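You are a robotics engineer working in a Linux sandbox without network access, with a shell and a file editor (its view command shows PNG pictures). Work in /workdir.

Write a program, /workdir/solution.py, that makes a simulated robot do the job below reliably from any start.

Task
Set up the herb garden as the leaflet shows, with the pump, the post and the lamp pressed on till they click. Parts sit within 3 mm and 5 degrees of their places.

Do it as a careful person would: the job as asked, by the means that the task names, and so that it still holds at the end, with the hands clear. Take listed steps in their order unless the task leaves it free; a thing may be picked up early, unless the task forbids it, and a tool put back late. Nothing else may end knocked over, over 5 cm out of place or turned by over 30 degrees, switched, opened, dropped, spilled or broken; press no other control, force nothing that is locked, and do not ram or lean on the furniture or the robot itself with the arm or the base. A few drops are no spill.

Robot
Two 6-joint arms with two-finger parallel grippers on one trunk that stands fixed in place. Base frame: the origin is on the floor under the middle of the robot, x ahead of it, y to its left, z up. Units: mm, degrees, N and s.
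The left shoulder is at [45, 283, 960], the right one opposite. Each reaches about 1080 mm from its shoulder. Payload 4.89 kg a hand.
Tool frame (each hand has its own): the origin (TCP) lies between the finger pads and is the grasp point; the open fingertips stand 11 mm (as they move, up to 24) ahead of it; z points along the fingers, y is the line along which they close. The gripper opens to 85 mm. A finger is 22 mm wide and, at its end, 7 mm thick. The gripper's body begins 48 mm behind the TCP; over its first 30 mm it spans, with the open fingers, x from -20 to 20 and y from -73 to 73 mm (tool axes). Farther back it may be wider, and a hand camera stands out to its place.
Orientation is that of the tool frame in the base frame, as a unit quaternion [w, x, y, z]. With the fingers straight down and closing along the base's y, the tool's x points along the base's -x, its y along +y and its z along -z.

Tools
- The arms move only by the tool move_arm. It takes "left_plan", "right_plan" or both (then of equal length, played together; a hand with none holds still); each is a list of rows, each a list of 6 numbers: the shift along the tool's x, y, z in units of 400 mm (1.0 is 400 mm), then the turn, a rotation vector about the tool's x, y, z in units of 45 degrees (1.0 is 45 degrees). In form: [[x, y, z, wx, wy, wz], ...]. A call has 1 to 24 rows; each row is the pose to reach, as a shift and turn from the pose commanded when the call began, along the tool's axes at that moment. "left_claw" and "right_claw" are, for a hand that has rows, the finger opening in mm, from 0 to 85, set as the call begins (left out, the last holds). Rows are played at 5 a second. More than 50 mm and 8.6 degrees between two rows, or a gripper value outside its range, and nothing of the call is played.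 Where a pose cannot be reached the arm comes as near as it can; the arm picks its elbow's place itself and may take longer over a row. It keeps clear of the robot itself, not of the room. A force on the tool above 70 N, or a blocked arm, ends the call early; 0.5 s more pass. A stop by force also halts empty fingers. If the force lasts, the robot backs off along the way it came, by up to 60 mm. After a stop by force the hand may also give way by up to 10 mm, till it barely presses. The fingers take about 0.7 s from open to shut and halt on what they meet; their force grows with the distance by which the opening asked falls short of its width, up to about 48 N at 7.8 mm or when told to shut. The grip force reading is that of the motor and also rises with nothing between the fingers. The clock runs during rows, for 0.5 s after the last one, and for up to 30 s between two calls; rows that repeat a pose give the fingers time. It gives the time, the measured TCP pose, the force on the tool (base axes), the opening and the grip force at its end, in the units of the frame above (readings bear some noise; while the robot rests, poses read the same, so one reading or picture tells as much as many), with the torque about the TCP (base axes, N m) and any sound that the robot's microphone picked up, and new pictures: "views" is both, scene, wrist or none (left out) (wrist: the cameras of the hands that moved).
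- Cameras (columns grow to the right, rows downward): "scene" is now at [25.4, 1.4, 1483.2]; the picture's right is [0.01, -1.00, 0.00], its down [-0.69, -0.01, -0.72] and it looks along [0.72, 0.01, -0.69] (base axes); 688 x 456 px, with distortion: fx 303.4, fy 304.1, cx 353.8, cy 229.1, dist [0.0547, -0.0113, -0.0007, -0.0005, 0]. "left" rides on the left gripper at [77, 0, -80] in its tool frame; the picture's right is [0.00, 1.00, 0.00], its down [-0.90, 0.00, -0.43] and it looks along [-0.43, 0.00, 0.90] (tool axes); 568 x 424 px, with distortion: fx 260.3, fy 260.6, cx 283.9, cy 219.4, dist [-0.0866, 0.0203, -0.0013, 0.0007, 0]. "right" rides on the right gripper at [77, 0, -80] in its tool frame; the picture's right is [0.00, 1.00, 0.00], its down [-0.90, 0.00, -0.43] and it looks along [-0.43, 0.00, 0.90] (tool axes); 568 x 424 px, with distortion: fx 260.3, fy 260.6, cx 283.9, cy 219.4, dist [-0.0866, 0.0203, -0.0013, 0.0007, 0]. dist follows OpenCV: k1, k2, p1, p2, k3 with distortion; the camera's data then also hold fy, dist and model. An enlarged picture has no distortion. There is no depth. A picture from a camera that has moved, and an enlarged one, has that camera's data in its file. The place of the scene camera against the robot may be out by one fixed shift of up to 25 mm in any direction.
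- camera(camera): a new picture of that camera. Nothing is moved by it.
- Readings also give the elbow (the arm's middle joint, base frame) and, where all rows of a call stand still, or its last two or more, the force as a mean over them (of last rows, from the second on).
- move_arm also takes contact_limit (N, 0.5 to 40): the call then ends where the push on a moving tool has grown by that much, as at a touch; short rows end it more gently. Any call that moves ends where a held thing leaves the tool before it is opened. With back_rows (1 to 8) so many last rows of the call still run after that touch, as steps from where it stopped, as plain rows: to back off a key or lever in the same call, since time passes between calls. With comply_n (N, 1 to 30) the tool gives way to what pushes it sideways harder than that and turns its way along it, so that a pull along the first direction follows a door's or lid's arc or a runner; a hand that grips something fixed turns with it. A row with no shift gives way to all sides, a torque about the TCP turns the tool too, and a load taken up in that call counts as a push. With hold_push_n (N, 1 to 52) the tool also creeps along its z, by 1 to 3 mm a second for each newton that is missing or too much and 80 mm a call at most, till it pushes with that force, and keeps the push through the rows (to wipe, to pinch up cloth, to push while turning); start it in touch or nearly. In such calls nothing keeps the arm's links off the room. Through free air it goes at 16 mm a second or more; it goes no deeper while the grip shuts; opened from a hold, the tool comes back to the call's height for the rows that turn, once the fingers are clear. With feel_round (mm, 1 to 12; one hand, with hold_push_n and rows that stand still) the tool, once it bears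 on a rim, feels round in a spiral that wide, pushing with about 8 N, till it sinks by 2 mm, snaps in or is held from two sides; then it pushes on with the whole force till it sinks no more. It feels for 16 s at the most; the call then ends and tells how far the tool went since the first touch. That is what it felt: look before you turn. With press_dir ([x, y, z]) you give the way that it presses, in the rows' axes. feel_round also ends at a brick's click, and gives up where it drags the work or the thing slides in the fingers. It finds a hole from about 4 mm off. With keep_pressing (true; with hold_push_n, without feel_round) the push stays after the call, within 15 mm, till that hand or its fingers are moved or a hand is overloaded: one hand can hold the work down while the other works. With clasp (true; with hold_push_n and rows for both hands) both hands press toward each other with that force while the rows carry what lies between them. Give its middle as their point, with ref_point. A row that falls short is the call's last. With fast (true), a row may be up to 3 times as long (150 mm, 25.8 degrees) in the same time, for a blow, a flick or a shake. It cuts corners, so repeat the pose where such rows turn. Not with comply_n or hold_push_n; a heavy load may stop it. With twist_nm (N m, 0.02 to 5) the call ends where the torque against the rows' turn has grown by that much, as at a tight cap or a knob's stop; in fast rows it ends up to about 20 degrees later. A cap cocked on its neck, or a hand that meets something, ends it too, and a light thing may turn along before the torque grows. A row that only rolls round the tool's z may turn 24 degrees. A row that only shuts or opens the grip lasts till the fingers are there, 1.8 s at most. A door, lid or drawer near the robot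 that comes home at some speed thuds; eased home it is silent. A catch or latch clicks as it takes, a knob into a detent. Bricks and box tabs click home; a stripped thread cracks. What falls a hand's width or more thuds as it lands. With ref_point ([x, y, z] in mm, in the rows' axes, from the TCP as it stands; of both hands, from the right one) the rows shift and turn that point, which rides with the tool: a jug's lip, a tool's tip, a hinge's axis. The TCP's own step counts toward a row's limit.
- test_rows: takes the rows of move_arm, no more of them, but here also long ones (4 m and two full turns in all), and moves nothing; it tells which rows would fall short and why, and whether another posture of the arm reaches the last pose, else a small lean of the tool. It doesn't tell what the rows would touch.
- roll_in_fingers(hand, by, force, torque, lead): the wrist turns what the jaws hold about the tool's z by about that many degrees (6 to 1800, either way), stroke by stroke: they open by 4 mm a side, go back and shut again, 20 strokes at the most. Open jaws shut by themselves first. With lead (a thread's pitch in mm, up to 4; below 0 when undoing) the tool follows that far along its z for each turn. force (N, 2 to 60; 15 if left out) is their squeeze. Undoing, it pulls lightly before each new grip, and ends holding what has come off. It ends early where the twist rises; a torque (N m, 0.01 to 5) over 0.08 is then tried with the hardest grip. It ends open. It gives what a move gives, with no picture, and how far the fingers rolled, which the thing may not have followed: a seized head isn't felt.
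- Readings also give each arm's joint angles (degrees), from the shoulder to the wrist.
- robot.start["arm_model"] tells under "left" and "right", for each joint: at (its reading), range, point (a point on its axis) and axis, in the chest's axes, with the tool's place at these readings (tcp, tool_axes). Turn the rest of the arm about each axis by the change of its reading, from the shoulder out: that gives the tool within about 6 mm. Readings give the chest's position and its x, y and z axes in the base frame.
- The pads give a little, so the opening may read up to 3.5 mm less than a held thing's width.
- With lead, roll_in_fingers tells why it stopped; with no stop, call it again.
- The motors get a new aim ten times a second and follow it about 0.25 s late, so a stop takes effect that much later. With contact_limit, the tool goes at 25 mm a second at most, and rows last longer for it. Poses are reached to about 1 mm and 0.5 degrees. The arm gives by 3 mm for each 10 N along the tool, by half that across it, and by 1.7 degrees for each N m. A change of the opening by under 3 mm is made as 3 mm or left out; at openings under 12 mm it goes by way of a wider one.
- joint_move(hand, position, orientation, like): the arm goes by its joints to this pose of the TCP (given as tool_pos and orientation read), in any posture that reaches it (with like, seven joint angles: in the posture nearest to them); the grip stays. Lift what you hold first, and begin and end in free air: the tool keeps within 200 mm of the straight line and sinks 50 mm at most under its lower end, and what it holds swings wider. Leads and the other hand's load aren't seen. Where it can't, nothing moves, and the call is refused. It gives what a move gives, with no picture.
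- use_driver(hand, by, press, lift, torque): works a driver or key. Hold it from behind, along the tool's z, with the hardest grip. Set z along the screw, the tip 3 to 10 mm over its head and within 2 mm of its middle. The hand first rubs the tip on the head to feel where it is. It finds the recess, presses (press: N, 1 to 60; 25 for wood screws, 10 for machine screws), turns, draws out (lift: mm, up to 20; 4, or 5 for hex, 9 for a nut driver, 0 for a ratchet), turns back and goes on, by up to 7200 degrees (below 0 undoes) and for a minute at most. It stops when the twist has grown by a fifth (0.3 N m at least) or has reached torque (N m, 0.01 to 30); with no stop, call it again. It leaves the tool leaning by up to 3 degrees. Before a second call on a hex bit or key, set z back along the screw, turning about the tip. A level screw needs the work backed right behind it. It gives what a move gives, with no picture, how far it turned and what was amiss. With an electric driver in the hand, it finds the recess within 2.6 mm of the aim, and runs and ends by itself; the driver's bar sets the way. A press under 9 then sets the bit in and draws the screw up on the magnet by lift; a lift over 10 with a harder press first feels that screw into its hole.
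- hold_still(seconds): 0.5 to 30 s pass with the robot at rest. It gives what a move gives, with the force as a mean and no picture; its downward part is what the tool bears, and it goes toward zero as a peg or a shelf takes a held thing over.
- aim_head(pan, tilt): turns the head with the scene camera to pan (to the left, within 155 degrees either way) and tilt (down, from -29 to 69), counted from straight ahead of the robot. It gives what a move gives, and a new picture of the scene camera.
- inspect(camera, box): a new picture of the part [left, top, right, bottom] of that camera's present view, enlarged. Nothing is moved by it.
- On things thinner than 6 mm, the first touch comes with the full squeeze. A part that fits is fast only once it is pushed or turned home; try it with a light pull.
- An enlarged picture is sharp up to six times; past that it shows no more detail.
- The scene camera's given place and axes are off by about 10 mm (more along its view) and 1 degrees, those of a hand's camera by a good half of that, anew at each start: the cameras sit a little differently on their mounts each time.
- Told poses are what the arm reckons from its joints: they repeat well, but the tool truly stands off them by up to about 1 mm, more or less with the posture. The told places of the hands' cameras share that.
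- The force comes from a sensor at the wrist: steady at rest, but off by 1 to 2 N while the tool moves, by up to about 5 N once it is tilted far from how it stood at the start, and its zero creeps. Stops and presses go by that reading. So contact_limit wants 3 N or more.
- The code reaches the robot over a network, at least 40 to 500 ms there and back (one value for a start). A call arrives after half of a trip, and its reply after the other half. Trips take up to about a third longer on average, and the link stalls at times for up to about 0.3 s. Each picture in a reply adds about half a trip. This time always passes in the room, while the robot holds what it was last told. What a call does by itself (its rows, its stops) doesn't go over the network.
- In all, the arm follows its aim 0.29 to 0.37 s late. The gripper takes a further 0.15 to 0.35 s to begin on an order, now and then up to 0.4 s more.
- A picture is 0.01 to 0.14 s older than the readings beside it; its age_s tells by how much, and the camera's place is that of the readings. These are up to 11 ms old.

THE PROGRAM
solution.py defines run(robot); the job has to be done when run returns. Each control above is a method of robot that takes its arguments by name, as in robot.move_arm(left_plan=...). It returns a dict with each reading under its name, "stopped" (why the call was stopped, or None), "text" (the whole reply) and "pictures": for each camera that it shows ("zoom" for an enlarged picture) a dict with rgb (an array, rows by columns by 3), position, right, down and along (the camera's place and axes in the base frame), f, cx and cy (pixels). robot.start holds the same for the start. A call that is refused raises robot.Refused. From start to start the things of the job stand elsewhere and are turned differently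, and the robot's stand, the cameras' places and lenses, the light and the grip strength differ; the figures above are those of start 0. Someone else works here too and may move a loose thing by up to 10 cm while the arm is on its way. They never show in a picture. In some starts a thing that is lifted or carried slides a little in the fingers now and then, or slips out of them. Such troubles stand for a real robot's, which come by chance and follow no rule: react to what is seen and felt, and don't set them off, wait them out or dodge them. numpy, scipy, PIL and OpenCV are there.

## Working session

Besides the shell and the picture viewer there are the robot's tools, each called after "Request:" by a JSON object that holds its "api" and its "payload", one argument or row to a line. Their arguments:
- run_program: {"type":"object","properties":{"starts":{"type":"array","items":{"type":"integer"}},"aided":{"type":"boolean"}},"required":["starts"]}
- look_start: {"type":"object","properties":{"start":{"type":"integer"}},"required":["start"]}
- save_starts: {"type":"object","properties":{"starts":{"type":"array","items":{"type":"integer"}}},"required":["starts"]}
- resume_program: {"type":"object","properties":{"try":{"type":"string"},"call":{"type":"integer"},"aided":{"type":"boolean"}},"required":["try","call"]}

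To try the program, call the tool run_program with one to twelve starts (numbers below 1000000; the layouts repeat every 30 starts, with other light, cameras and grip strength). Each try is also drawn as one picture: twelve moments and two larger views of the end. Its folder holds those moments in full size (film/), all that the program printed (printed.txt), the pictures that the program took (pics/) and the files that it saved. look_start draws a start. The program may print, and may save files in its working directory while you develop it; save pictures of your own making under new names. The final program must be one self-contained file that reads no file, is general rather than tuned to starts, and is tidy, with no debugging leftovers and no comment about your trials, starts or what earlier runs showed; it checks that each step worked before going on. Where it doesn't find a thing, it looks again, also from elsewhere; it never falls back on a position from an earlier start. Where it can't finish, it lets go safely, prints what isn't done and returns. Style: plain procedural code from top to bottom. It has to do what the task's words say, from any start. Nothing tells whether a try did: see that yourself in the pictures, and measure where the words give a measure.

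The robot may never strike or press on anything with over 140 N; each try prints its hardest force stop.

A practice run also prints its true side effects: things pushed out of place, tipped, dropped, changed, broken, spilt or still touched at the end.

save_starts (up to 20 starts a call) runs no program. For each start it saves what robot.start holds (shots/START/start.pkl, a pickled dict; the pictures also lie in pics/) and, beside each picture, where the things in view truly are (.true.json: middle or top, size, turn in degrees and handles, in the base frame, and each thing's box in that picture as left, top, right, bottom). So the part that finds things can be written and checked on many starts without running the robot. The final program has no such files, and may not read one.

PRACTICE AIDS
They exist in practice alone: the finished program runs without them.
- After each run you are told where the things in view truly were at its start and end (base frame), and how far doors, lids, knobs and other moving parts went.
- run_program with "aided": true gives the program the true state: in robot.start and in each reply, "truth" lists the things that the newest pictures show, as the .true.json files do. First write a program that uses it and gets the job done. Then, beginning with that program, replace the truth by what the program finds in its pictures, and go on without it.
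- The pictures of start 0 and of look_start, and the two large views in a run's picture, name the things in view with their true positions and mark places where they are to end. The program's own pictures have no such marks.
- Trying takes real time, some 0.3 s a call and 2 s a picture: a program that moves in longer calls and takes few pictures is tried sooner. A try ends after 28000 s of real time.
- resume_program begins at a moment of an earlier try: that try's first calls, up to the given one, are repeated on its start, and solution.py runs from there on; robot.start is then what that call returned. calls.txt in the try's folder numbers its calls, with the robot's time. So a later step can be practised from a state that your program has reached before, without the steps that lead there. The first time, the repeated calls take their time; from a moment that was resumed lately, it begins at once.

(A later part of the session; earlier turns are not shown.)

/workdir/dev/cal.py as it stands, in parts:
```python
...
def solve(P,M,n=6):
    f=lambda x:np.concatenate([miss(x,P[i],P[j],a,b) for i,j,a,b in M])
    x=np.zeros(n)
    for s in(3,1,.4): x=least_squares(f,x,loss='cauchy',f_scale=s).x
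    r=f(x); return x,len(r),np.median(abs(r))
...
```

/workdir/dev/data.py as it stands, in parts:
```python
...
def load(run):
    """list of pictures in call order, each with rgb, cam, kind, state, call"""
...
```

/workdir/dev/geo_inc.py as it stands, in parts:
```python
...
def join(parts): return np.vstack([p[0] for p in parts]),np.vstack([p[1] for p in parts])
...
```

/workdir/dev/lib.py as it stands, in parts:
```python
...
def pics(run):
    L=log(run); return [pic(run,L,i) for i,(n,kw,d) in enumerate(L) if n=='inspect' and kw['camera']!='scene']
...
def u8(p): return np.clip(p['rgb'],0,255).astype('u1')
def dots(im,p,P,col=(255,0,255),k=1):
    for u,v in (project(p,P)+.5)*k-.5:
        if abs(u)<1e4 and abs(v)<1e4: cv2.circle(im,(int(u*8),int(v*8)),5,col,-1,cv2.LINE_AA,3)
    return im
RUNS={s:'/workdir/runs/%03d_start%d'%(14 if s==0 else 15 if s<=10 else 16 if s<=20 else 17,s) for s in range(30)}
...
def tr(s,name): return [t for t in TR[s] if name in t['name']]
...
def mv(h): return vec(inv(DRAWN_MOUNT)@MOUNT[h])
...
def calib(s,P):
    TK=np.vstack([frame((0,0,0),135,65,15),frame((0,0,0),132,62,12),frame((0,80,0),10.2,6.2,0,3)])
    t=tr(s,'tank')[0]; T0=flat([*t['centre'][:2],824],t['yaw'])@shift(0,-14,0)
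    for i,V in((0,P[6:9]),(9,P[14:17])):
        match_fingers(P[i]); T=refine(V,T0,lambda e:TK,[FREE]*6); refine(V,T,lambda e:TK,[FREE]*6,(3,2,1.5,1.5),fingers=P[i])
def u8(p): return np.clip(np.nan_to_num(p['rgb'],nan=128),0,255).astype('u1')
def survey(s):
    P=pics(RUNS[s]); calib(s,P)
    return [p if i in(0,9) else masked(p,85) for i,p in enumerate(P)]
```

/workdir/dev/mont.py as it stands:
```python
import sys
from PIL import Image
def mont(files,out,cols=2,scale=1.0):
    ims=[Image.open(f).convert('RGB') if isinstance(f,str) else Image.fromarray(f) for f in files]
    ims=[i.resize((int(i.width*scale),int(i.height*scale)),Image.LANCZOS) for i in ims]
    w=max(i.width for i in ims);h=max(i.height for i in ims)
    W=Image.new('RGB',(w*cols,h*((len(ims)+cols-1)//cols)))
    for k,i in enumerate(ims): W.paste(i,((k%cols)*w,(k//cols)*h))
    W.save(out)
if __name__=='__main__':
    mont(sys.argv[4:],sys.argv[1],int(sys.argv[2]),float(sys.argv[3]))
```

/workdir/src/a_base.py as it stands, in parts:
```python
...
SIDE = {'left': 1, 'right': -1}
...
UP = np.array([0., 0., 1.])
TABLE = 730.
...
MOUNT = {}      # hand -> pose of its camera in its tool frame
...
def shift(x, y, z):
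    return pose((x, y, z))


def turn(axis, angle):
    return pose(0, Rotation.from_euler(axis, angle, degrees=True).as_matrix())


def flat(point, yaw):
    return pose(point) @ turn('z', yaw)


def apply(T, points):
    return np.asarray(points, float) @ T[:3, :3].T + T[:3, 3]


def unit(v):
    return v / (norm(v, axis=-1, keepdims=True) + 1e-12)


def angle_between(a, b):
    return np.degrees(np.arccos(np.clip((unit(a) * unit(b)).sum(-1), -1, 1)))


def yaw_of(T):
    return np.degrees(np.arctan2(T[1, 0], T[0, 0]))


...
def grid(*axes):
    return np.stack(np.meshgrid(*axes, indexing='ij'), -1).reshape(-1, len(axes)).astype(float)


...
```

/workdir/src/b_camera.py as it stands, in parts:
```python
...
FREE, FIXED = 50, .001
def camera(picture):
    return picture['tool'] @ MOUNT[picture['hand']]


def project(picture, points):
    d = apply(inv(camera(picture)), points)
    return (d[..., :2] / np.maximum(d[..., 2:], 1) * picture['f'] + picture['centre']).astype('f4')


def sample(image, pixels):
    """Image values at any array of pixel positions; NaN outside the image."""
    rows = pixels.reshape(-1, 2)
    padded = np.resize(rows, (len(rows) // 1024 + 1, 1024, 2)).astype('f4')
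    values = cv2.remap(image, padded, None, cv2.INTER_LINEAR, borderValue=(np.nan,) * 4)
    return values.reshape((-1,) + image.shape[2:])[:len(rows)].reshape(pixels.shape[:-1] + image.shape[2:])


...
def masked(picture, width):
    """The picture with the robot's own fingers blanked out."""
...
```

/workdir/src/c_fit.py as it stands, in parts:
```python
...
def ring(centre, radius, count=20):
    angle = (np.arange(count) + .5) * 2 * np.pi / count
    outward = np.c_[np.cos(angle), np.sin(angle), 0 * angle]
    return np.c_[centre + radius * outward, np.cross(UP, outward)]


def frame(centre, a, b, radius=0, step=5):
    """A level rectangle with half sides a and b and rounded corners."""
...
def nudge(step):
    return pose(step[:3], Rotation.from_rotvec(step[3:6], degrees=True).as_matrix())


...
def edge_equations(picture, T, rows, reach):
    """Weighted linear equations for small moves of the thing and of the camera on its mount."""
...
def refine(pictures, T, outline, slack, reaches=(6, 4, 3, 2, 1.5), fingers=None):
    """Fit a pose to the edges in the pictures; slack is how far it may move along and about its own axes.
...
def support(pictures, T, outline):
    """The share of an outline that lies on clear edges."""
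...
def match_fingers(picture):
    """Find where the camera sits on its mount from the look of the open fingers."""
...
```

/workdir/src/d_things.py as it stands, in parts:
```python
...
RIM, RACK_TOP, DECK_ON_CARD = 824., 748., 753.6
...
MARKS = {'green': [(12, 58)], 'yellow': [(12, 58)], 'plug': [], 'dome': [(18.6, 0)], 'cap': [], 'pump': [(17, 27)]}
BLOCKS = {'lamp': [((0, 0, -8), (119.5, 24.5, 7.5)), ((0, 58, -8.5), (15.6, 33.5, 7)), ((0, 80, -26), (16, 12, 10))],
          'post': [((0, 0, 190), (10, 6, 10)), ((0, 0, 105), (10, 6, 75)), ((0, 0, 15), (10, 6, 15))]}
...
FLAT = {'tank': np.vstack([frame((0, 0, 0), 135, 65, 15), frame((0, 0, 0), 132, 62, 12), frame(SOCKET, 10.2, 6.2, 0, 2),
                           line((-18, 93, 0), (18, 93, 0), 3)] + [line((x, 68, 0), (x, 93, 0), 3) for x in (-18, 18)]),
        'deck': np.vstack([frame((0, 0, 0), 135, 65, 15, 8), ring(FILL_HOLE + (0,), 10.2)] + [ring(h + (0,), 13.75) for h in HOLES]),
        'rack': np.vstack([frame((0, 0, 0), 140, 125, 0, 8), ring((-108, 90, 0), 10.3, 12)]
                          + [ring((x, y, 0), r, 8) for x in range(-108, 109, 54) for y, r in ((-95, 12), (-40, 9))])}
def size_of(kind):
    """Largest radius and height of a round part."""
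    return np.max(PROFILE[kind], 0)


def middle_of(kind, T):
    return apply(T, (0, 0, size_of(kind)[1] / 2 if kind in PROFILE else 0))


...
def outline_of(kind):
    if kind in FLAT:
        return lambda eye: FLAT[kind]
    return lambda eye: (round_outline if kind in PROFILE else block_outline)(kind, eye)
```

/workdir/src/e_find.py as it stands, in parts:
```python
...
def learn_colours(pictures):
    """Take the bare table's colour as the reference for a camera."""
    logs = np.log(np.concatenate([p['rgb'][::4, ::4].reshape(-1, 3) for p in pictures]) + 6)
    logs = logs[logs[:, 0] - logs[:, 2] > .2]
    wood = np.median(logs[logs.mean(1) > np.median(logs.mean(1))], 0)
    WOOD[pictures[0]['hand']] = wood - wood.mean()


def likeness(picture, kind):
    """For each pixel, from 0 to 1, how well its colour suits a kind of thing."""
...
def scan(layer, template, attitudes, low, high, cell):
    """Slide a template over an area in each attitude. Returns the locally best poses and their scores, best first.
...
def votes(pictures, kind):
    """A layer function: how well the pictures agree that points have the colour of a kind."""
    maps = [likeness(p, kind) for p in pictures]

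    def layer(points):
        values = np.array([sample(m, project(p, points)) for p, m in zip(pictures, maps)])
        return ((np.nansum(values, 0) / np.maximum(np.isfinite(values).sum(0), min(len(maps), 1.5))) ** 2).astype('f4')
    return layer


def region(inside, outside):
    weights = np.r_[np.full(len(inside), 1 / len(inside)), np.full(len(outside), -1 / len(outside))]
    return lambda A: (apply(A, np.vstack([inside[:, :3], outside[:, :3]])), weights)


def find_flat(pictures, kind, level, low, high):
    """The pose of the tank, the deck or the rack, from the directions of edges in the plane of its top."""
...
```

```bash
cd /workdir; cat >> src/e_find.py <<'E'


def best_fit(pictures, kind, starts, slack, reaches=(6, 4, 3, 2, 1.5)):
    fits = [refine(pictures, T, outline_of(kind), slack, reaches) for T in starts]
    scores = [support(pictures, T, outline_of(kind)) for T in fits]
    return fits[np.argmax(scores)], max(scores)


def find_lamp(pictures, low, high):
    inside = np.vstack([grid(range(-110, 111, 20), (-14, 14), [-4]), grid((-7, 7), (38, 53, 68, 83), [-4])])
    outside = np.vstack([grid(range(-110, 111, 20), [-37], [-8]), grid((-105, -80, -55, -32, 32, 55, 80, 105), [37], [-8]),
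                         grid((-131, 131), (-12, 12), [-8]), grid((-30, 30), (55, 70, 85), [-8])])
    rests = [(752, 15), (761, 8), (772, 0)]
    attitudes = [flat(z * UP, yaw) @ turn('x', tilt) for yaw in range(0, 360, 4) for z, tilt in rests]
    found = scan(votes(pictures, 'lamp'), region(inside, outside), attitudes, low, high, 4)
    starts = [flat((*T[:2, 3], z), yaw_of(T)) @ turn('x', tilt) @ turn('y', roll)
              for T, _ in found[:1] for z, tilt in rests for roll in (-6, 0, 6)]
    return best_fit(pictures, 'lamp', starts, [FREE] * 3 + [8] * 3, (9, 7, 5, 4, 3, 2, 1.5))


def find_leaflet(pictures, low, high):
    inside, outside = (apply(LEAFLET, frame((148, 0, 0), 148 + k, 210 + k, 0, 35)[:, :3]) for k in (-7, 9))
    attitudes = [flat(TABLE * UP, yaw) for yaw in range(-45, 46, 3)]
    return scan(votes(pictures, 'leaflet'), region(inside, outside), attitudes, low, high, 6)[0]


def attitudes_of(kind, level):
    """The ways in which a round part can rest on a level, each with its middle over the origin."""
    radius, height = size_of(kind)
    tilt = {'green': 81.4, 'yellow': 81.4, 'plug': 87, 'cap': 101}.get(kind, 90)
    low = max(r * np.sin(np.radians(tilt)) - (z - height / 2) * np.cos(np.radians(tilt)) for r, z in PROFILE[kind])
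    ways = [(0, 0, height / 2), (0, 180, height / 2)] + [(yaw, tilt, low) for yaw in range(0, 360, 15)]
    if kind == 'pump' and level == TABLE:
        ways += [(yaw, tilt, 27) for yaw in range(0, 360, 15) for tilt in (68, 114)]
    return [flat((level + z) * UP, yaw) @ turn('y', tilt) @ shift(0, 0, -height / 2) for yaw, tilt, z in ways]


def fill(pictures, kind, T):
    """How much more the colour of a kind shows just inside a round part's outline than around it."""
    radii, heights = np.transpose(PROFILE[kind])
    hull = np.vstack([ring((0, 0, z), r, 16)[:, :3] for r, z in PROFILE[kind]])
    total = np.zeros(4)
    for p in pictures:
        if kind not in p:
            p[kind] = likeness(p, kind)
        corners = cv2.convexHull(project(p, apply(T, hull)))[:, 0]
        lengths = np.r_[0, np.cumsum(norm(corners - np.roll(corners, -1, 0), axis=1))]
        spots = np.linspace(0, lengths[-1], 41)
        border = np.transpose([np.interp(spots, lengths, np.r_[c, c[0]]) for c in corners.T])
        outward = unit(np.diff(border, axis=0))[:, ::-1] * [1, -1] * p['f'] / norm(camera(p)[:3, 3] - T[:3, 3])
        inner, outer = (sample(p[kind], (border[1:] + border[:-1]) / 2 + k * outward) for k in (-3, 3))
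        total += [np.nansum(inner), np.isfinite(inner).sum(), np.nansum(outer), np.isfinite(outer).sum()]
    return total[0] / max(total[1], 30) - total[2] / max(total[3], 30)


def find_round(pictures, kind, low, high, count, levels=(TABLE, RACK_TOP)):
    """The most likely parts of a round kind, as (pose, score)."""
    radius, height = size_of(kind)
    heights = np.linspace(5, height - 5, 4)
    inside = np.vstack([ring((0, 0, z), np.interp(z, *np.transpose(PROFILE[kind])[::-1]) - 4, 6) for z in heights])
    outside = np.vstack([ring((0, 0, z), radius + 6, 10) for z in (4, height / 2, height - 4)]
                        + [ring((0, 0, z), radius / 2, 3) for z in (-7, height + 7)])
    layer, template = votes(pictures, kind), region(inside, outside)
    attitudes = [A for level in levels for A in attitudes_of(kind, level)]
    found = []
    for rough, score in scan(layer, template, attitudes, low, high, 2.5)[:count + 3]:
        spot = middle_of(kind, rough)[:2]
        if score < .1 or any(norm(middle_of(kind, T)[:2] - spot) < radius * 1.7 for T, _ in found):
            continue
        starts = []
        for group in (attitudes[0::len(attitudes)], ):
            pass
        families = {}
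        for A in attitudes:
            families.setdefault((round(A[2, 2], 1), round(A[2, 3])), []).append(A)
        for family in families.values():
            starts += scan(layer, template, family, spot - 12, spot + 12, 2)[:1]
        starts = sorted(starts, key=lambda start: -start[1])[:5]
        fits = []
        for T, _ in starts:
            for U in (T, T @ shift(0, 0, height) @ turn('x', 180))[:2 if abs(T[2, 2]) < .9 else 1]:
                fits.append(refine(pictures, U, outline_of(kind), (4, 4, 2.5, 1, 1, FIXED) if abs(T[2, 2]) > .9 else (3, 4, 4, 8, 5, FIXED), (3, 3, 2, 1.5)))
        scores = [(support(pictures, T, outline_of(kind)) + fill(pictures, kind, T)) / 2 for T in fits]
        found.append((fits[np.argmax(scores)], max(scores)))
    return sorted(found, key=lambda fit: -fit[1])
E
python3 - <<'E'
s=open('/workdir/src/e_find.py').read()
s=s.replace('''        for group in (attitudes[0::len(attitudes)], ):
            pass
''','')
s=s.replace("    maps = [likeness(p, kind) for p in pictures]\n","    maps = [p.setdefault(kind, likeness(p, kind)) for p in pictures]\n")
open('/workdir/src/e_find.py','w').write(s)
E
cat > dev/t2.py <<'E'
exec(open('/workdir/dev/lib.py').read())
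for s in map(int,sys.argv[1:]):
    P=survey(s); R=P[1:6]; L=P[10:14]; learn_colours(R); learn_colours(L); t0=time.time()
    T,a=find_lamp(L,(750,150),(1080,580)); t=tr(s,'hood')
    c=apply(T,(0,33.5,-18))
    F,b=find_leaflet([P[5],P[13]],(900,-250),(1300,350))
    print(s,'%.2f'%a,c.round(1),round(yaw_of(T)),round(angle_between(T[:3,2],UP),1),t and ((c-t[0]['centre']).round(1),t[0]['yaw'],t[0]['tilt']),'%.2f'%b,F[:2,3],round(yaw_of(F)),'%.0fs'%(time.time()-t0),flush=True)
E
export OMP_NUM_THREADS=1; (python3 dev/t2.py $(seq 0 14) > /tmp/o1 & python3 dev/t2.py $(seq 15 29) > /tmp/o2; wait); cat /tmp/o1 /tmp/o2 | sed 's/np.float64//g'
```

```text
0 0.73 [850.7 437.8 754.4] -83 9.9 (array([ 0.7,  0.8, -1.6]), -83.0, 9) 0.80 [996.  20.] 3 2s
1 0.67 [881.4 425.6 754.2] -94 1.7 (array([ 0.4, -0.4, -1.8]), -93.0, 0) 0.95 [1044.   92.] 3 2s
2 0.74 [888.6 335.8 745.7] 95 14.5 (array([ 0.6,  0.8, -1.3]), 95.0, 15) 0.97 [1068.   62.] 6 2s
3 0.75 [877.8 384.  743.5] 92 16.0 (array([-0.2,  1. , -2.5]), 91.0, 16) 0.86 [1062.   80.] 15 2s
4 0.74 [872.7 303.2 755. ] -76 1.3 (array([-0.3,  0.2, -1. ]), -76.0, 0) 0.99 [1044.   80.] -6 2s
5 0.71 [879.4 358.5 745.7] 116 14.8 (array([-1.6, -1.5, -1.3]), 116.0, 15) 0.88 [1026.   74.] 6 2s
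6 0.80 [854.6 413.8 743.9] 78 11.6 (array([ 0.6, -0.2, -4.1]), 78.0, 12) 0.96 [1056.  140.] 9 2s
7 0.65 [899.1 393.4 754.4] -96 1.7 (array([ 0.1, -0.6, -1.6]), -96.0, 0) 0.93 [1032.  206.] -9 2s
8 0.61 [935.9 296.3 744.8] 81 19.0 (array([ 0.9, -1.7, -0.2]), 82.0, 17) 0.85 [1056. -112.] -3 2s
9 0.58 [935.5 420.8 747.3] -87 9.4 (array([ 2.5, -4.2,  4.3]), -85.0, 7) 0.91 [1038.   98.] -6 2s
10 0.78 [949.1 430.3 749.7] -62 8.3 (array([ 1.1,  1.3, -2.3]), -62.0, 7) 0.87 [1098.   86.] -3 2s
11 0.68 [915.4 355.8 739.7] -89 10.0 (array([ 0.4, -0.2, -3.3]), -89.0, 7) 0.87 [1038.  140.] -6 2s
12 0.80 [931.2 489.6 742.5] 92 16.6 (array([ 0.2,  0.6, -2.5]), 92.0, 17) 0.94 [1116.   86.] 6 2s
13 0.72 [887.6 261.7 745.3] 105 15.7 (array([ 0.6, -0.3, -1.7]), 104.0, 15) 0.95 [1032.  -64.] -9 2s
14 0.74 [974.8 402.7 745.5] -20 8.5 (array([-0.2,  0.7, -1.5]), -20.0, 8) 0.95 [1104.  -58.] 9 2s
15 0.73 [976.5 359.7 740.3] -87 7.6 [] 0.96 [1098.  116.] 9 2s
16 0.77 [940.1 423.  752.6] -100 9.0 (array([ 0.1,  0. , -1.4]), -99.0, 8) 0.80 [1074.    2.] 0 2s
17 0.75 [936.4 338.4 745.8] -176 11.9 (array([ 1.4,  0.4, -2.2]), -176.0, 12) 0.92 [1050.   38.] -12 2s
18 0.72 [942.4 376.9 747.8] -159 12.3 [] 0.87 [1026.  -16.] 0 2s
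19 0.68 [912.  470.3 757.1] -64 8.6 [] 0.97 [1068.  116.] 9 2s
20 0.61 [922.8 297.8 753.5] -93 14.2 (array([ 4.8, -0.2,  1.5]), -92.0, 4) 0.90 [1044.  116.] -12 2s
21 0.67 [944.7 437.2 745.1] 6 11.7 [] 0.70 [1110.   26.] -3 2s
22 0.75 [910.2 250.3 754. ] -104 9.1 (array([ 0.2, -0.7, -2. ]), -104.0, 9) 0.92 [1038.  -40.] 6 2s
23 0.69 [923.4 414.3 744.3] 110 14.4 (array([-0.6, -0.7, -2.7]), 111.0, 15) 0.96 [1074.  182.] -6 2s
24 0.78 [938.5 421.2 743.3] 91 16.0 (array([-0.5,  1.2, -2.7]), 91.0, 16) 0.88 [1122.   80.] -6 2s
25 0.81 [897.5 439.6 742.2] 85 16.4 (array([-0.5,  1.6, -2.8]), 85.0, 17) 0.94 [1002.  128.] -3 2s
26 0.74 [861.2 428.7 753.7] -93 1.2 (array([-0.8,  0.7, -2.3]), -93.0, 0) 0.90 [1056.  230.] -21 2s
27 0.74 [859.1 313.9 755.4] -85 2.2 (array([ 1.1, -1.1, -0.6]), -85.0, 0) 0.91 [1062.   56.] 9 2s
28 0.65 [941.8 289.8 755.5] -71 1.5 (array([-0.2, -3.2, -0.5]), -70.0, 0) 0.94 [1122.  -40.] 15 2s
29 0.74 [910.1 448.  743.1] -123 5.5 (array([ 0.1,  2. , -4.9]), -123.0, 5) 0.97 [1056.    2.] -3 2s
```

```bash
cd /workdir; rm -f v/a.png; python3 - <<'E'
import glob,sys; sys.path.insert(0,'dev')
from mont import mont
f=sorted(glob.glob('runs/012_start0/p*_zoom.png'))[:-6]+sorted(glob.glob('runs/011_start0/p*_zoom.png'))[:-6]; print(f)
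mont(f,'v/a.png',7,.42)
E
```

```text
['runs/012_start0/p000_zoom.png', 'runs/012_start0/p008_zoom.png', 'runs/012_start0/p009_zoom.png', 'runs/012_start0/p016_zoom.png', 'runs/012_start0/p019_zoom.png', 'runs/012_start0/p021_zoom.png', 'runs/012_start0/p023_zoom.png', 'runs/012_start0/p024_zoom.png', 'runs/011_start0/p008_zoom.png', 'runs/011_start0/p011_zoom.png', 'runs/011_start0/p012_zoom.png', 'runs/011_start0/p018_zoom.png', 'runs/011_start0/p020_zoom.png', 'runs/011_start0/p021_zoom.png', 'runs/011_start0/p023_zoom.png', 'runs/011_start0/p025_zoom.png', 'runs/011_start0/p032_zoom.png', 'runs/011_start0/p035_zoom.png', 'runs/011_start0/p045_zoom.png', 'runs/011_start0/p048_zoom.png', 'runs/011_start0/p050_zoom.png', 'runs/011_start0/p056_zoom.png']
```

View /workdir/v/a.png

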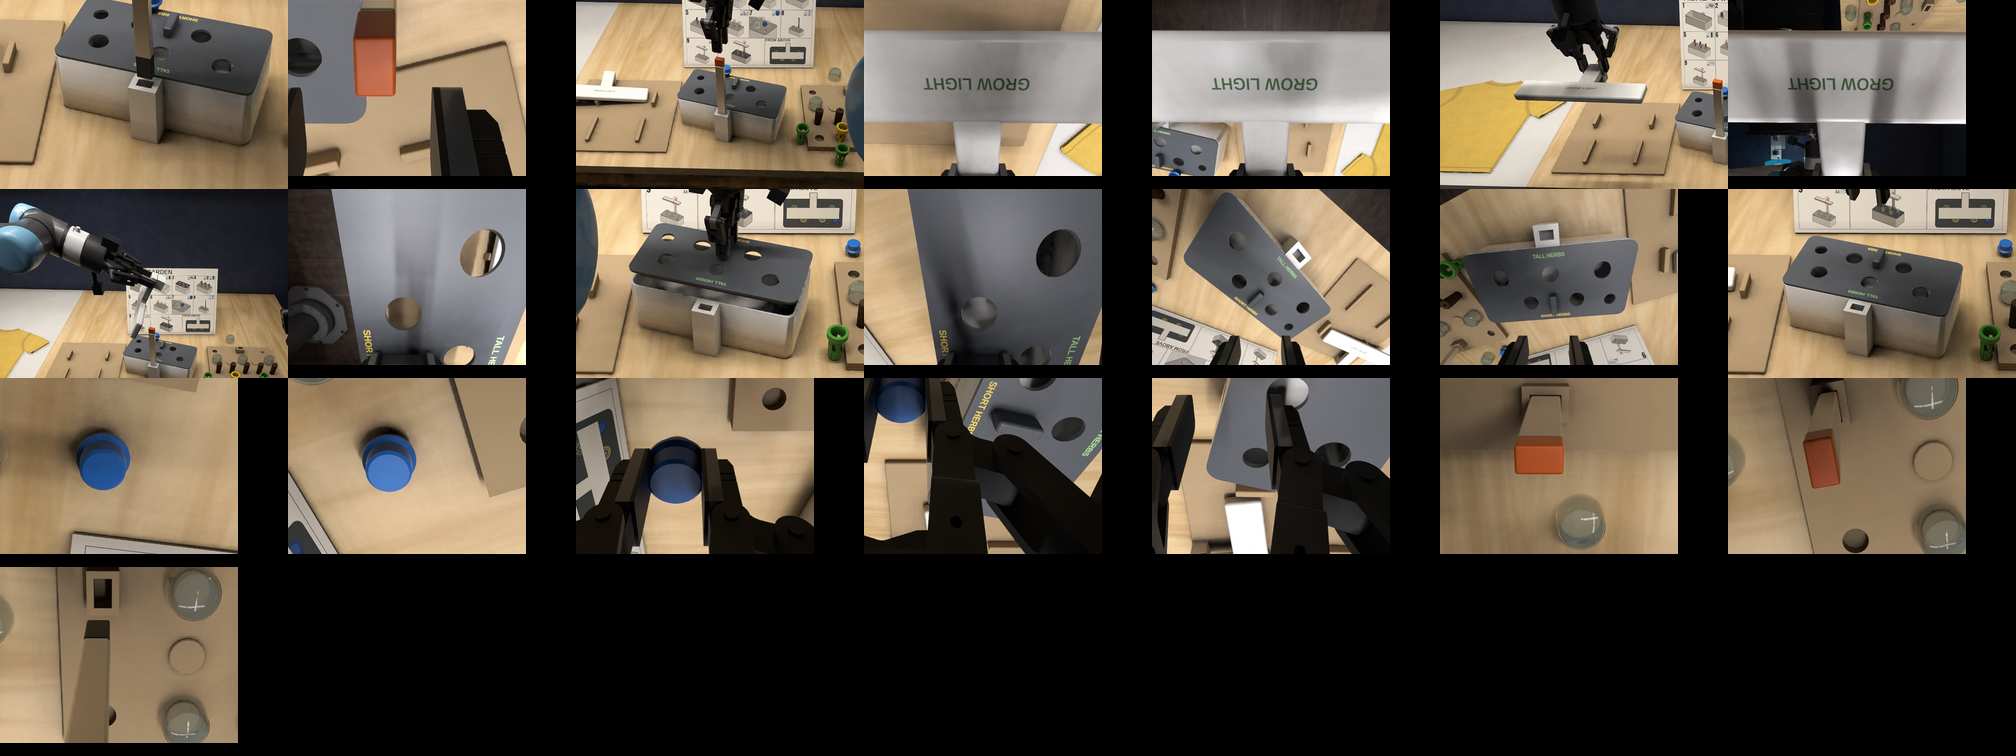

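```bash
cd /workdir; cat > dev/t3.py <<'E'
exec(open('/workdir/dev/lib.py').read())
S=[]
for s in (0,1,2,4,5,7,10,14,17,22,27,29):
    P=survey(s); L=P[10:14]; learn_colours(L); T,a=find_lamp(L,(750,150),(1080,580)); S.append([s,L,T,MOUNT['left']])
x=np.array([119.5,24.5,-15.5,15.6,91.5,-1.5,-15.5,-36.])
def setm(x): BLOCKS['lamp']=[((0,0,(x[2]-.5)/2),(x[0],x[1],(-x[2]-.5)/2)),((0,(x[1]+x[4])/2,(x[5]+x[6])/2),(x[3],(x[4]-x[1])/2,(x[5]-x[6])/2)),((0,80,(x[6]+x[7])/2),(16,12,(x[6]-x[7])/2))]
def ev(x,keep=False):
    setm(x); tot=0; E=[]
    for q in S:
        s,L,T,M=q; MOUNT['left']=M; T=refine(L,T,outline_of('lamp'),[FREE]*6,(2,1.5,1.5)); tot+=support(L,T,outline_of('lamp'))
        if keep: q[2]=T; t=tr(s,'hood')[0]; E.append([*(T[:3,:3].T@(apply(T,(0,33.5,-18))-t['centre'])),angle_between(T[:3,2],UP)-t['tilt']])
    if keep: print(x,tot/len(S),np.mean(E,0),np.std(E,0),flush=True)
    return tot
b=ev(x,True)
for st in (2,1,.5):
    for i in range(8):
        for d in (st,-st):
            while True:
                y=x.copy(); y[i]+=d; v=ev(y)
                if v>b: b,x=v,y
                else: break
    b=ev(x,True)
E
cat > dev/t4.py <<'E'
exec(open('/workdir/dev/lib.py').read())
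NAMES={'green':'green','yellow':'yellow','plug':'plug','dome':'dome','cap':'stopper','pump':'pump'}
COUNT={'green':3,'yellow':2,'plug':5,'dome':5,'cap':1,'pump':1}
for s in map(int,sys.argv[1:]):
    P=survey(s); R=P[1:6]; learn_colours(R); t0=time.time(); out=[]
    for k,n in COUNT.items():
        F=find_round(R,k,(570,-620),(1100,60),n); ts=tr(s,NAMES[k]); o=k+':'
        for j,(T,sc) in enumerate(F[:n+1]):
            c=middle_of(k,T); tilt=angle_between(T[:3,2],UP); t=min(ts,key=lambda t:norm(c-t['centre'])) if ts else None
            ok=t and norm(c-t['centre'])<5.5 and abs(tilt-t['tilt'])<12
            o+=' '+('|' if j==n else '')+'%d'%(sc*100)+('' if ok or j==n else '[%d,%d,%d t%d%s]'%(*c,tilt,' vs %d,%d,%d t%d'%(*t['centre'],t['tilt']) if t and norm(c-t['centre'])<25 else ''))
        out.append(o)
    print(s,' '.join(out),'%.0fs'%(time.time()-t0),flush=True)
E
export OMP_NUM_THREADS=1; (timeout 560 python3 dev/t3.py > /tmp/o1 & timeout 560 python3 dev/t4.py $(seq 0 14) > /tmp/o2; wait); cat /tmp/o1 /tmp/o2
```

```text
[119.5  24.5 -15.5  15.6  91.5  -1.5 -15.5 -36. ] 0.7291185013255289 [-0.21  0.2  -1.9   0.73] [0.9  0.86 0.97 0.81]
[119.5  24.5 -11.5  15.6  91.5  -1.5 -13.5 -34. ] 0.7851833151836242 [-0.18  0.16 -2.05  0.66] [0.85 0.93 0.96 0.77]
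[119.5  24.5 -10.5  15.6  91.5  -1.5 -14.5 -34. ] 0.7911726580572358 [-0.2   0.19 -2.11  0.7 ] [0.88 0.9  0.9  0.86]
[119.5  24.5 -10.5  15.6  91.5  -1.5 -14.5 -33. ] 0.791463531492731 [-0.2   0.19 -2.11  0.69] [0.88 0.9  0.88 0.88]
0 green: 87 85 82 |26 yellow: 89 82 plug: 87 85 85 82 80 |33 dome: 75 75 71 63 62 |44 cap: 78 |18 pump: 84 |32 8s
1 green: 88 85 84 yellow: 87 57[673,-227,774 t0 vs 675,-226,764 t0] plug: 92 87 86 81 80 |48 dome: 77 76 61 51 50 |45 cap: 87 |42 pump: 58 |33 8s
2 green: 86 54[610,-369,763 t0 vs 608,-371,759 t0] 48 yellow: 71 44 plug: 84 83 81 80 77 |20 dome: 76 76 76 74 71 |49 cap: 80 |40 pump: 58 |38 8s
3 green: 73[793,-424,758 t0 vs 799,-421,759 t0] 70 63 yellow: 64 53[668,-338,759 t0 vs 675,-338,764 t0] plug: 64 64 64 61 61[631,-112,761 t0 vs 627,-117,762 t0] |38 dome: 67 61 56[868,-492,749 t91] 54 40[933,-168,746 t0 vs 930,-162,747 t0] |30 cap: 55[944,-103,743 t0 vs 940,-97,744 t0] |40 pump: 50[945,-332,746 t88 vs 947,-325,747 t90] |32 7s
4 green: 86 83 82 yellow: 83 58[675,-437,774 t0 vs 675,-438,764 t0] plug: 84 83 82 80 79 |23 dome: 73 70 67 65 44 |41 cap: 82 |51 pump: 54 |24 8s
5 green: 89 86 85 |22 yellow: 87 50[601,-358,773 t0 vs 603,-360,759 t0] |27 plug: 94 86 84 82 81 |20 dome: 76 75 73 70 59 |47 cap: 86 |45 pump: 57 |34 8s
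6 green: 89 87 58 yellow: 92 55[674,-224,775 t0 vs 675,-226,764 t0] plug: 95 94 89 85 85 |29 dome: 76 74 73 72 70 |60 cap: 85 |61 pump: 69[867,-351,763 t91] |33 8s
7 green: 80 80 80 |17 yellow: 82 76 plug: 84 79 75 75 68 |39 dome: 71 71 66 57[854,-463,747 t179] 56 |44 cap: 74 |53 pump: 52 |27 8s
8 green: 86 85 83 yellow: 86 82 plug: 87 83 83 80 76 |31 dome: 70 69 68 48 44 |41 cap: 79 |46 pump: 55 |25 8s
9 green: 89 88 85 yellow: 87 56[674,-225,775 t0 vs 675,-226,764 t0] |26 plug: 92 91 86 84 84 |29 dome: 74 74 73 70 55 |42 cap: 84 |37 pump: 54 |38 8s
10 green: 79 74 60 |24 yellow: 73 51[670,-267,754 t0 vs 669,-264,759 t0] plug: 84 77 68 66 62 |41 dome: 74 69 66 65 64 |50 cap: 67 |44 pump: 44 |30 8s
11 green: 85 82 82 yellow: 89 73 plug: 84 82 78 78 75 |35 dome: 71 69 69 69 68 |43 cap: 77 |43 pump: 51 |37 8s
12 green: 86 84 78 |26 yellow: 87 83 plug: 83 82 82 80 63 |37 dome: 69 69 68 65 54[873,-475,751 t0] |23 cap: 63 |48 pump: 52 |43 8s
13 green: 88 87 86 yellow: 86 85 plug: 90 89 87 87 84 |28 dome: 64 63 62 62 41[1014,-266,749 t85] |39 cap: 83 |55 pump: 42[1021,-219,762 t92] |36 8s
14 green: 89 88 88 yellow: 89 53[711,-427,774 t0 vs 711,-434,759 t0] |32 plug: 94 86 83 82 72 |35 dome: 66 65 65 61 44[1093,-30,767 t89] |40 cap: 80 |29 pump: 54 |36 7s
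```

```bash
cd /workdir; rm -f v/a.png; python3 - <<'E'
exec(open('/workdir/dev/lib.py').read())
ims=[]
for s in range(1,30,2):
    P=pics(RUNS[s])
    for h,i in(('right',0),('left',9)):
        sc=match_fingers(P[i]); m0=mv(h); calib(s,P)
        if sc<.9 or np.abs(mv(h)-m0)[3:].max()>.45: print(s,h,round(sc,2),m0,mv(h)-m0); ims.append(dots(u8(P[i]),P[i],apply(P[i]['tool'],FINGERS[:,:3])))
mont(ims[:6],'v/a.png',3,1)
E
```

```text
3 right 0.98 [-0.63 -0.8  -2.78 -0.8  -0.06  0.32] [ 4.27  0.85 -1.11  0.18 -1.27  1.51]
7 right 0.98 [ 3.18 -0.68 12.45  0.24 -0.7   0.27] [ 1.36  0.75 -0.84  0.26 -0.3   0.68]
9 left 0.9 [ -9.56   1.15 -13.42  -0.26   0.19  -0.15] [ 3.95  0.85 -2.7   0.07 -1.14  1.27]
11 right 0.9 [ 0.41  4.6  -7.85  0.59 -0.22 -0.01] [ 1.29  0.42 -1.13 -0.08 -0.4   0.43]
15 left 0.92 [-1.29  2.36 -9.49 -0.29 -0.59  0.84] [-1.64  0.79 -0.75  0.27  0.5  -0.53]
19 left 0.93 [ 1.71 -3.03  6.06 -0.53  0.45 -0.53] [ 1.64  0.45 -0.37  0.16 -0.57  0.5 ]
21 right 0.98 [-1.36  1.14 -8.24  0.14  0.44 -0.04] [ 3.96  1.43 -1.68  0.36 -1.05  1.53]
21 left 0.97 [ 0.94 -0.8   0.43 -0.05 -0.55  0.33] [-2.28  0.95 -1.41  0.17  0.63 -0.9 ]
23 right 0.98 [-1.54 -1.23 -6.7   0.01  0.2   0.07] [ 1.4   0.93 -1.72  0.16 -0.42  0.47]
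23 left 0.95 [ 6.37  0.61 11.64 -0.24  0.08 -0.49] [ 1.43  0.59 -0.39  0.25 -0.41  0.63]
27 right 0.99 [ -0.93   0.21 -14.05  -0.38  -0.37  -0.09] [ 1.    0.73 -1.18  0.19 -0.21  0.48]
```

View /workdir/v/a.png

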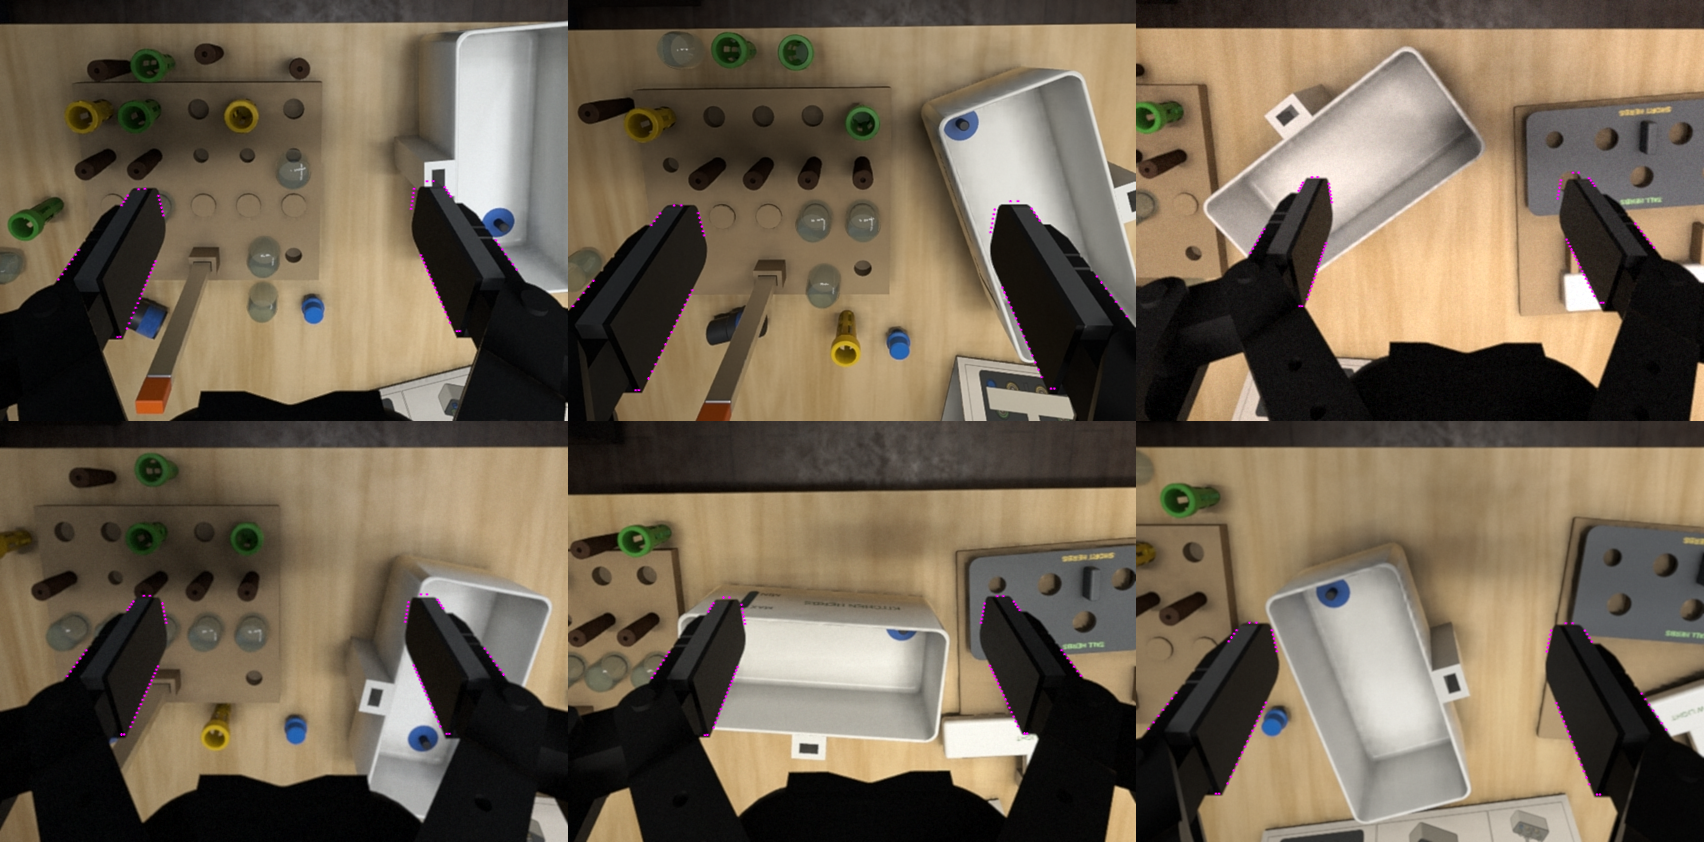

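```bash
cd /workdir; python3 - <<'E'
s=open('src/d_things.py').read()
s=s.replace("[((0, 0, -8), (119.5, 24.5, 7.5)), ((0, 58, -8.5), (15.6, 33.5, 7)), ((0, 80, -26), (16, 12, 10))]","[((0, 0, -6), (119.5, 24.5, 5.5)), ((0, 58, -8), (15.6, 33.5, 6.5)), ((0, 80, -24.2), (16, 12, 9.7))]")
open('src/d_things.py','w').write(s)
E
cat > dev/t5.py <<'E'
exec(open('/workdir/dev/lib.py').read())
out={}
for s in map(int,sys.argv[2:]):
    P=pics(RUNS[s])
    for h,i,idx in(('right',0,range(1,9)),('left',9,range(10,17))):
        match_fingers(P[i]); m0=mv(h); V=[masked(P[j],85) for j in idx]
        ob=[('tank',find_flat(V,'tank',RIM,(620,-150),(1020,250))[0])]
        ob.append(('rack',find_flat(V,'rack',RACK_TOP,(650,-430),(950,-130))[0]) if i==0 else ('deck',find_flat(V,'deck',DECK_ON_CARD,(600,150),(950,560))[0]))
        Ts=[o[1] for o in ob]
        for reach in (4,3,2,1.5,1.5,1.2):
            A=[];b=[];w=[]
            for k,(kind,_) in enumerate(ob):
                for p in V:
                    m,o,ww=edge_equations(p,Ts[k],FLAT[kind],reach); M=np.zeros((len(m),18)); M[:,6*k:6*k+6]=m[:,:6]; M[:,12:]=m[:,6:]; A.append(M); b.append(o); w.append(ww)
            A,b,w=map(np.concatenate,(A,b,w)); A=np.nan_to_num(A); st=np.zeros(18)
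            for sc in reach*np.array([1,.6,.4,.3,.3]):
                W=A.T*w/(1+((b-A@st)/sc)**2); st=np.linalg.solve(W@A+1e-3*np.eye(18),W@b)
            Ts=[T@nudge(st[6*k:6*k+6]) for k,T in enumerate(Ts)]; MOUNT[h]=MOUNT[h]@nudge(st[12:])
        out[s,h]=(MOUNT[h].copy(),m0,mv(h),Ts)
pickle.dump(out,open(sys.argv[1],'wb'))
E
export OMP_NUM_THREADS=1; (python3 dev/t5.py /tmp/m1 $(seq 0 14) & python3 dev/t5.py /tmp/m2 $(seq 15 29); wait); python3 - <<'E'
exec(open('/workdir/dev/lib.py').read())
O={**pickle.load(open('/tmp/m1','rb')),**pickle.load(open('/tmp/m2','rb'))}; pickle.dump(O,open('dev/ba.pkl','wb'))
for h in SIDE:
    d=np.array([v[2]-v[1] for k,v in O.items() if k[1]==h]); print(h,np.median(d,0),d.std(0)); m=np.array([v[2] for k,v in O.items() if k[1]==h]); print(m.mean(0),m.std(0)); m=np.array([v[1] for k,v in O.items() if k[1]==h]); print(m.mean(0),m.std(0))
    print(np.array([[v[3][0][2,3],v[3][1][2,3]] for k,v in O.items() if k[1]==h]).T.round(1))
E
```

```text
left [-0.1  -0.25 -1.04 -0.05 -0.    0.03] [0.49 0.49 0.54 0.15 0.14 0.09]
[ 0.08  0.67 -0.43 -0.24 -0.02 -0.  ] [3.49 3.56 6.52 0.32 0.31 0.37]
[ 0.18  0.93  0.68 -0.23 -0.01 -0.02] [3.42 3.67 6.31 0.34 0.34 0.41]
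[[824.6 824.3 825.  824.8 824.6 824.4 824.1 824.2 824.8 824.3 824.3 823.6 824.  824.8 824.3 824.2 825.  824.5 824.  824.1 824.6 823.7 824.2 823.5 824.9 824.6 824.2
  824.9 825.5 823.9]
 [754.9 754.6 754.8 754.7 754.4 754.4 754.1 754.8 754.8 754.6 754.6 754.1 754.3 754.7 754.6 754.1 755.8 754.7 754.3 753.9 755.3 754.2 754.2 754.1 754.9 755.4 754.3
  755.  756.2 754.8]]
right [ 0.79 -0.28 -0.75  0.05 -0.12  0.08] [0.46 0.43 0.49 0.12 0.13 0.09]
[-0.07  0.12 -2.44 -0.1  -0.12 -0.02] [2.95 2.94 6.27 0.34 0.35 0.28]
[-0.75  0.28 -1.71 -0.14 -0.01 -0.07] [2.94 3.03 6.36 0.37 0.35 0.29]
[[823.9 824.1 823.8 824.4 822.7 824.  823.7 823.8 823.2 824.  824.8 824.5 823.9 825.  823.1 823.2 822.7 824.  824.2 822.8 824.1 822.2 824.1 824.9 824.3 823.2 823.6
  824.7 823.6 824. ]
 [748.3 748.5 748.2 748.8 747.7 748.5 748.3 749.  747.5 748.2 749.7 749.  747.8 749.2 746.6 747.8 746.9 748.6 748.4 747.5 749.1 746.7 748.  748.9 748.4 748.1 748.2
  748.4 748.4 748.4]]
```

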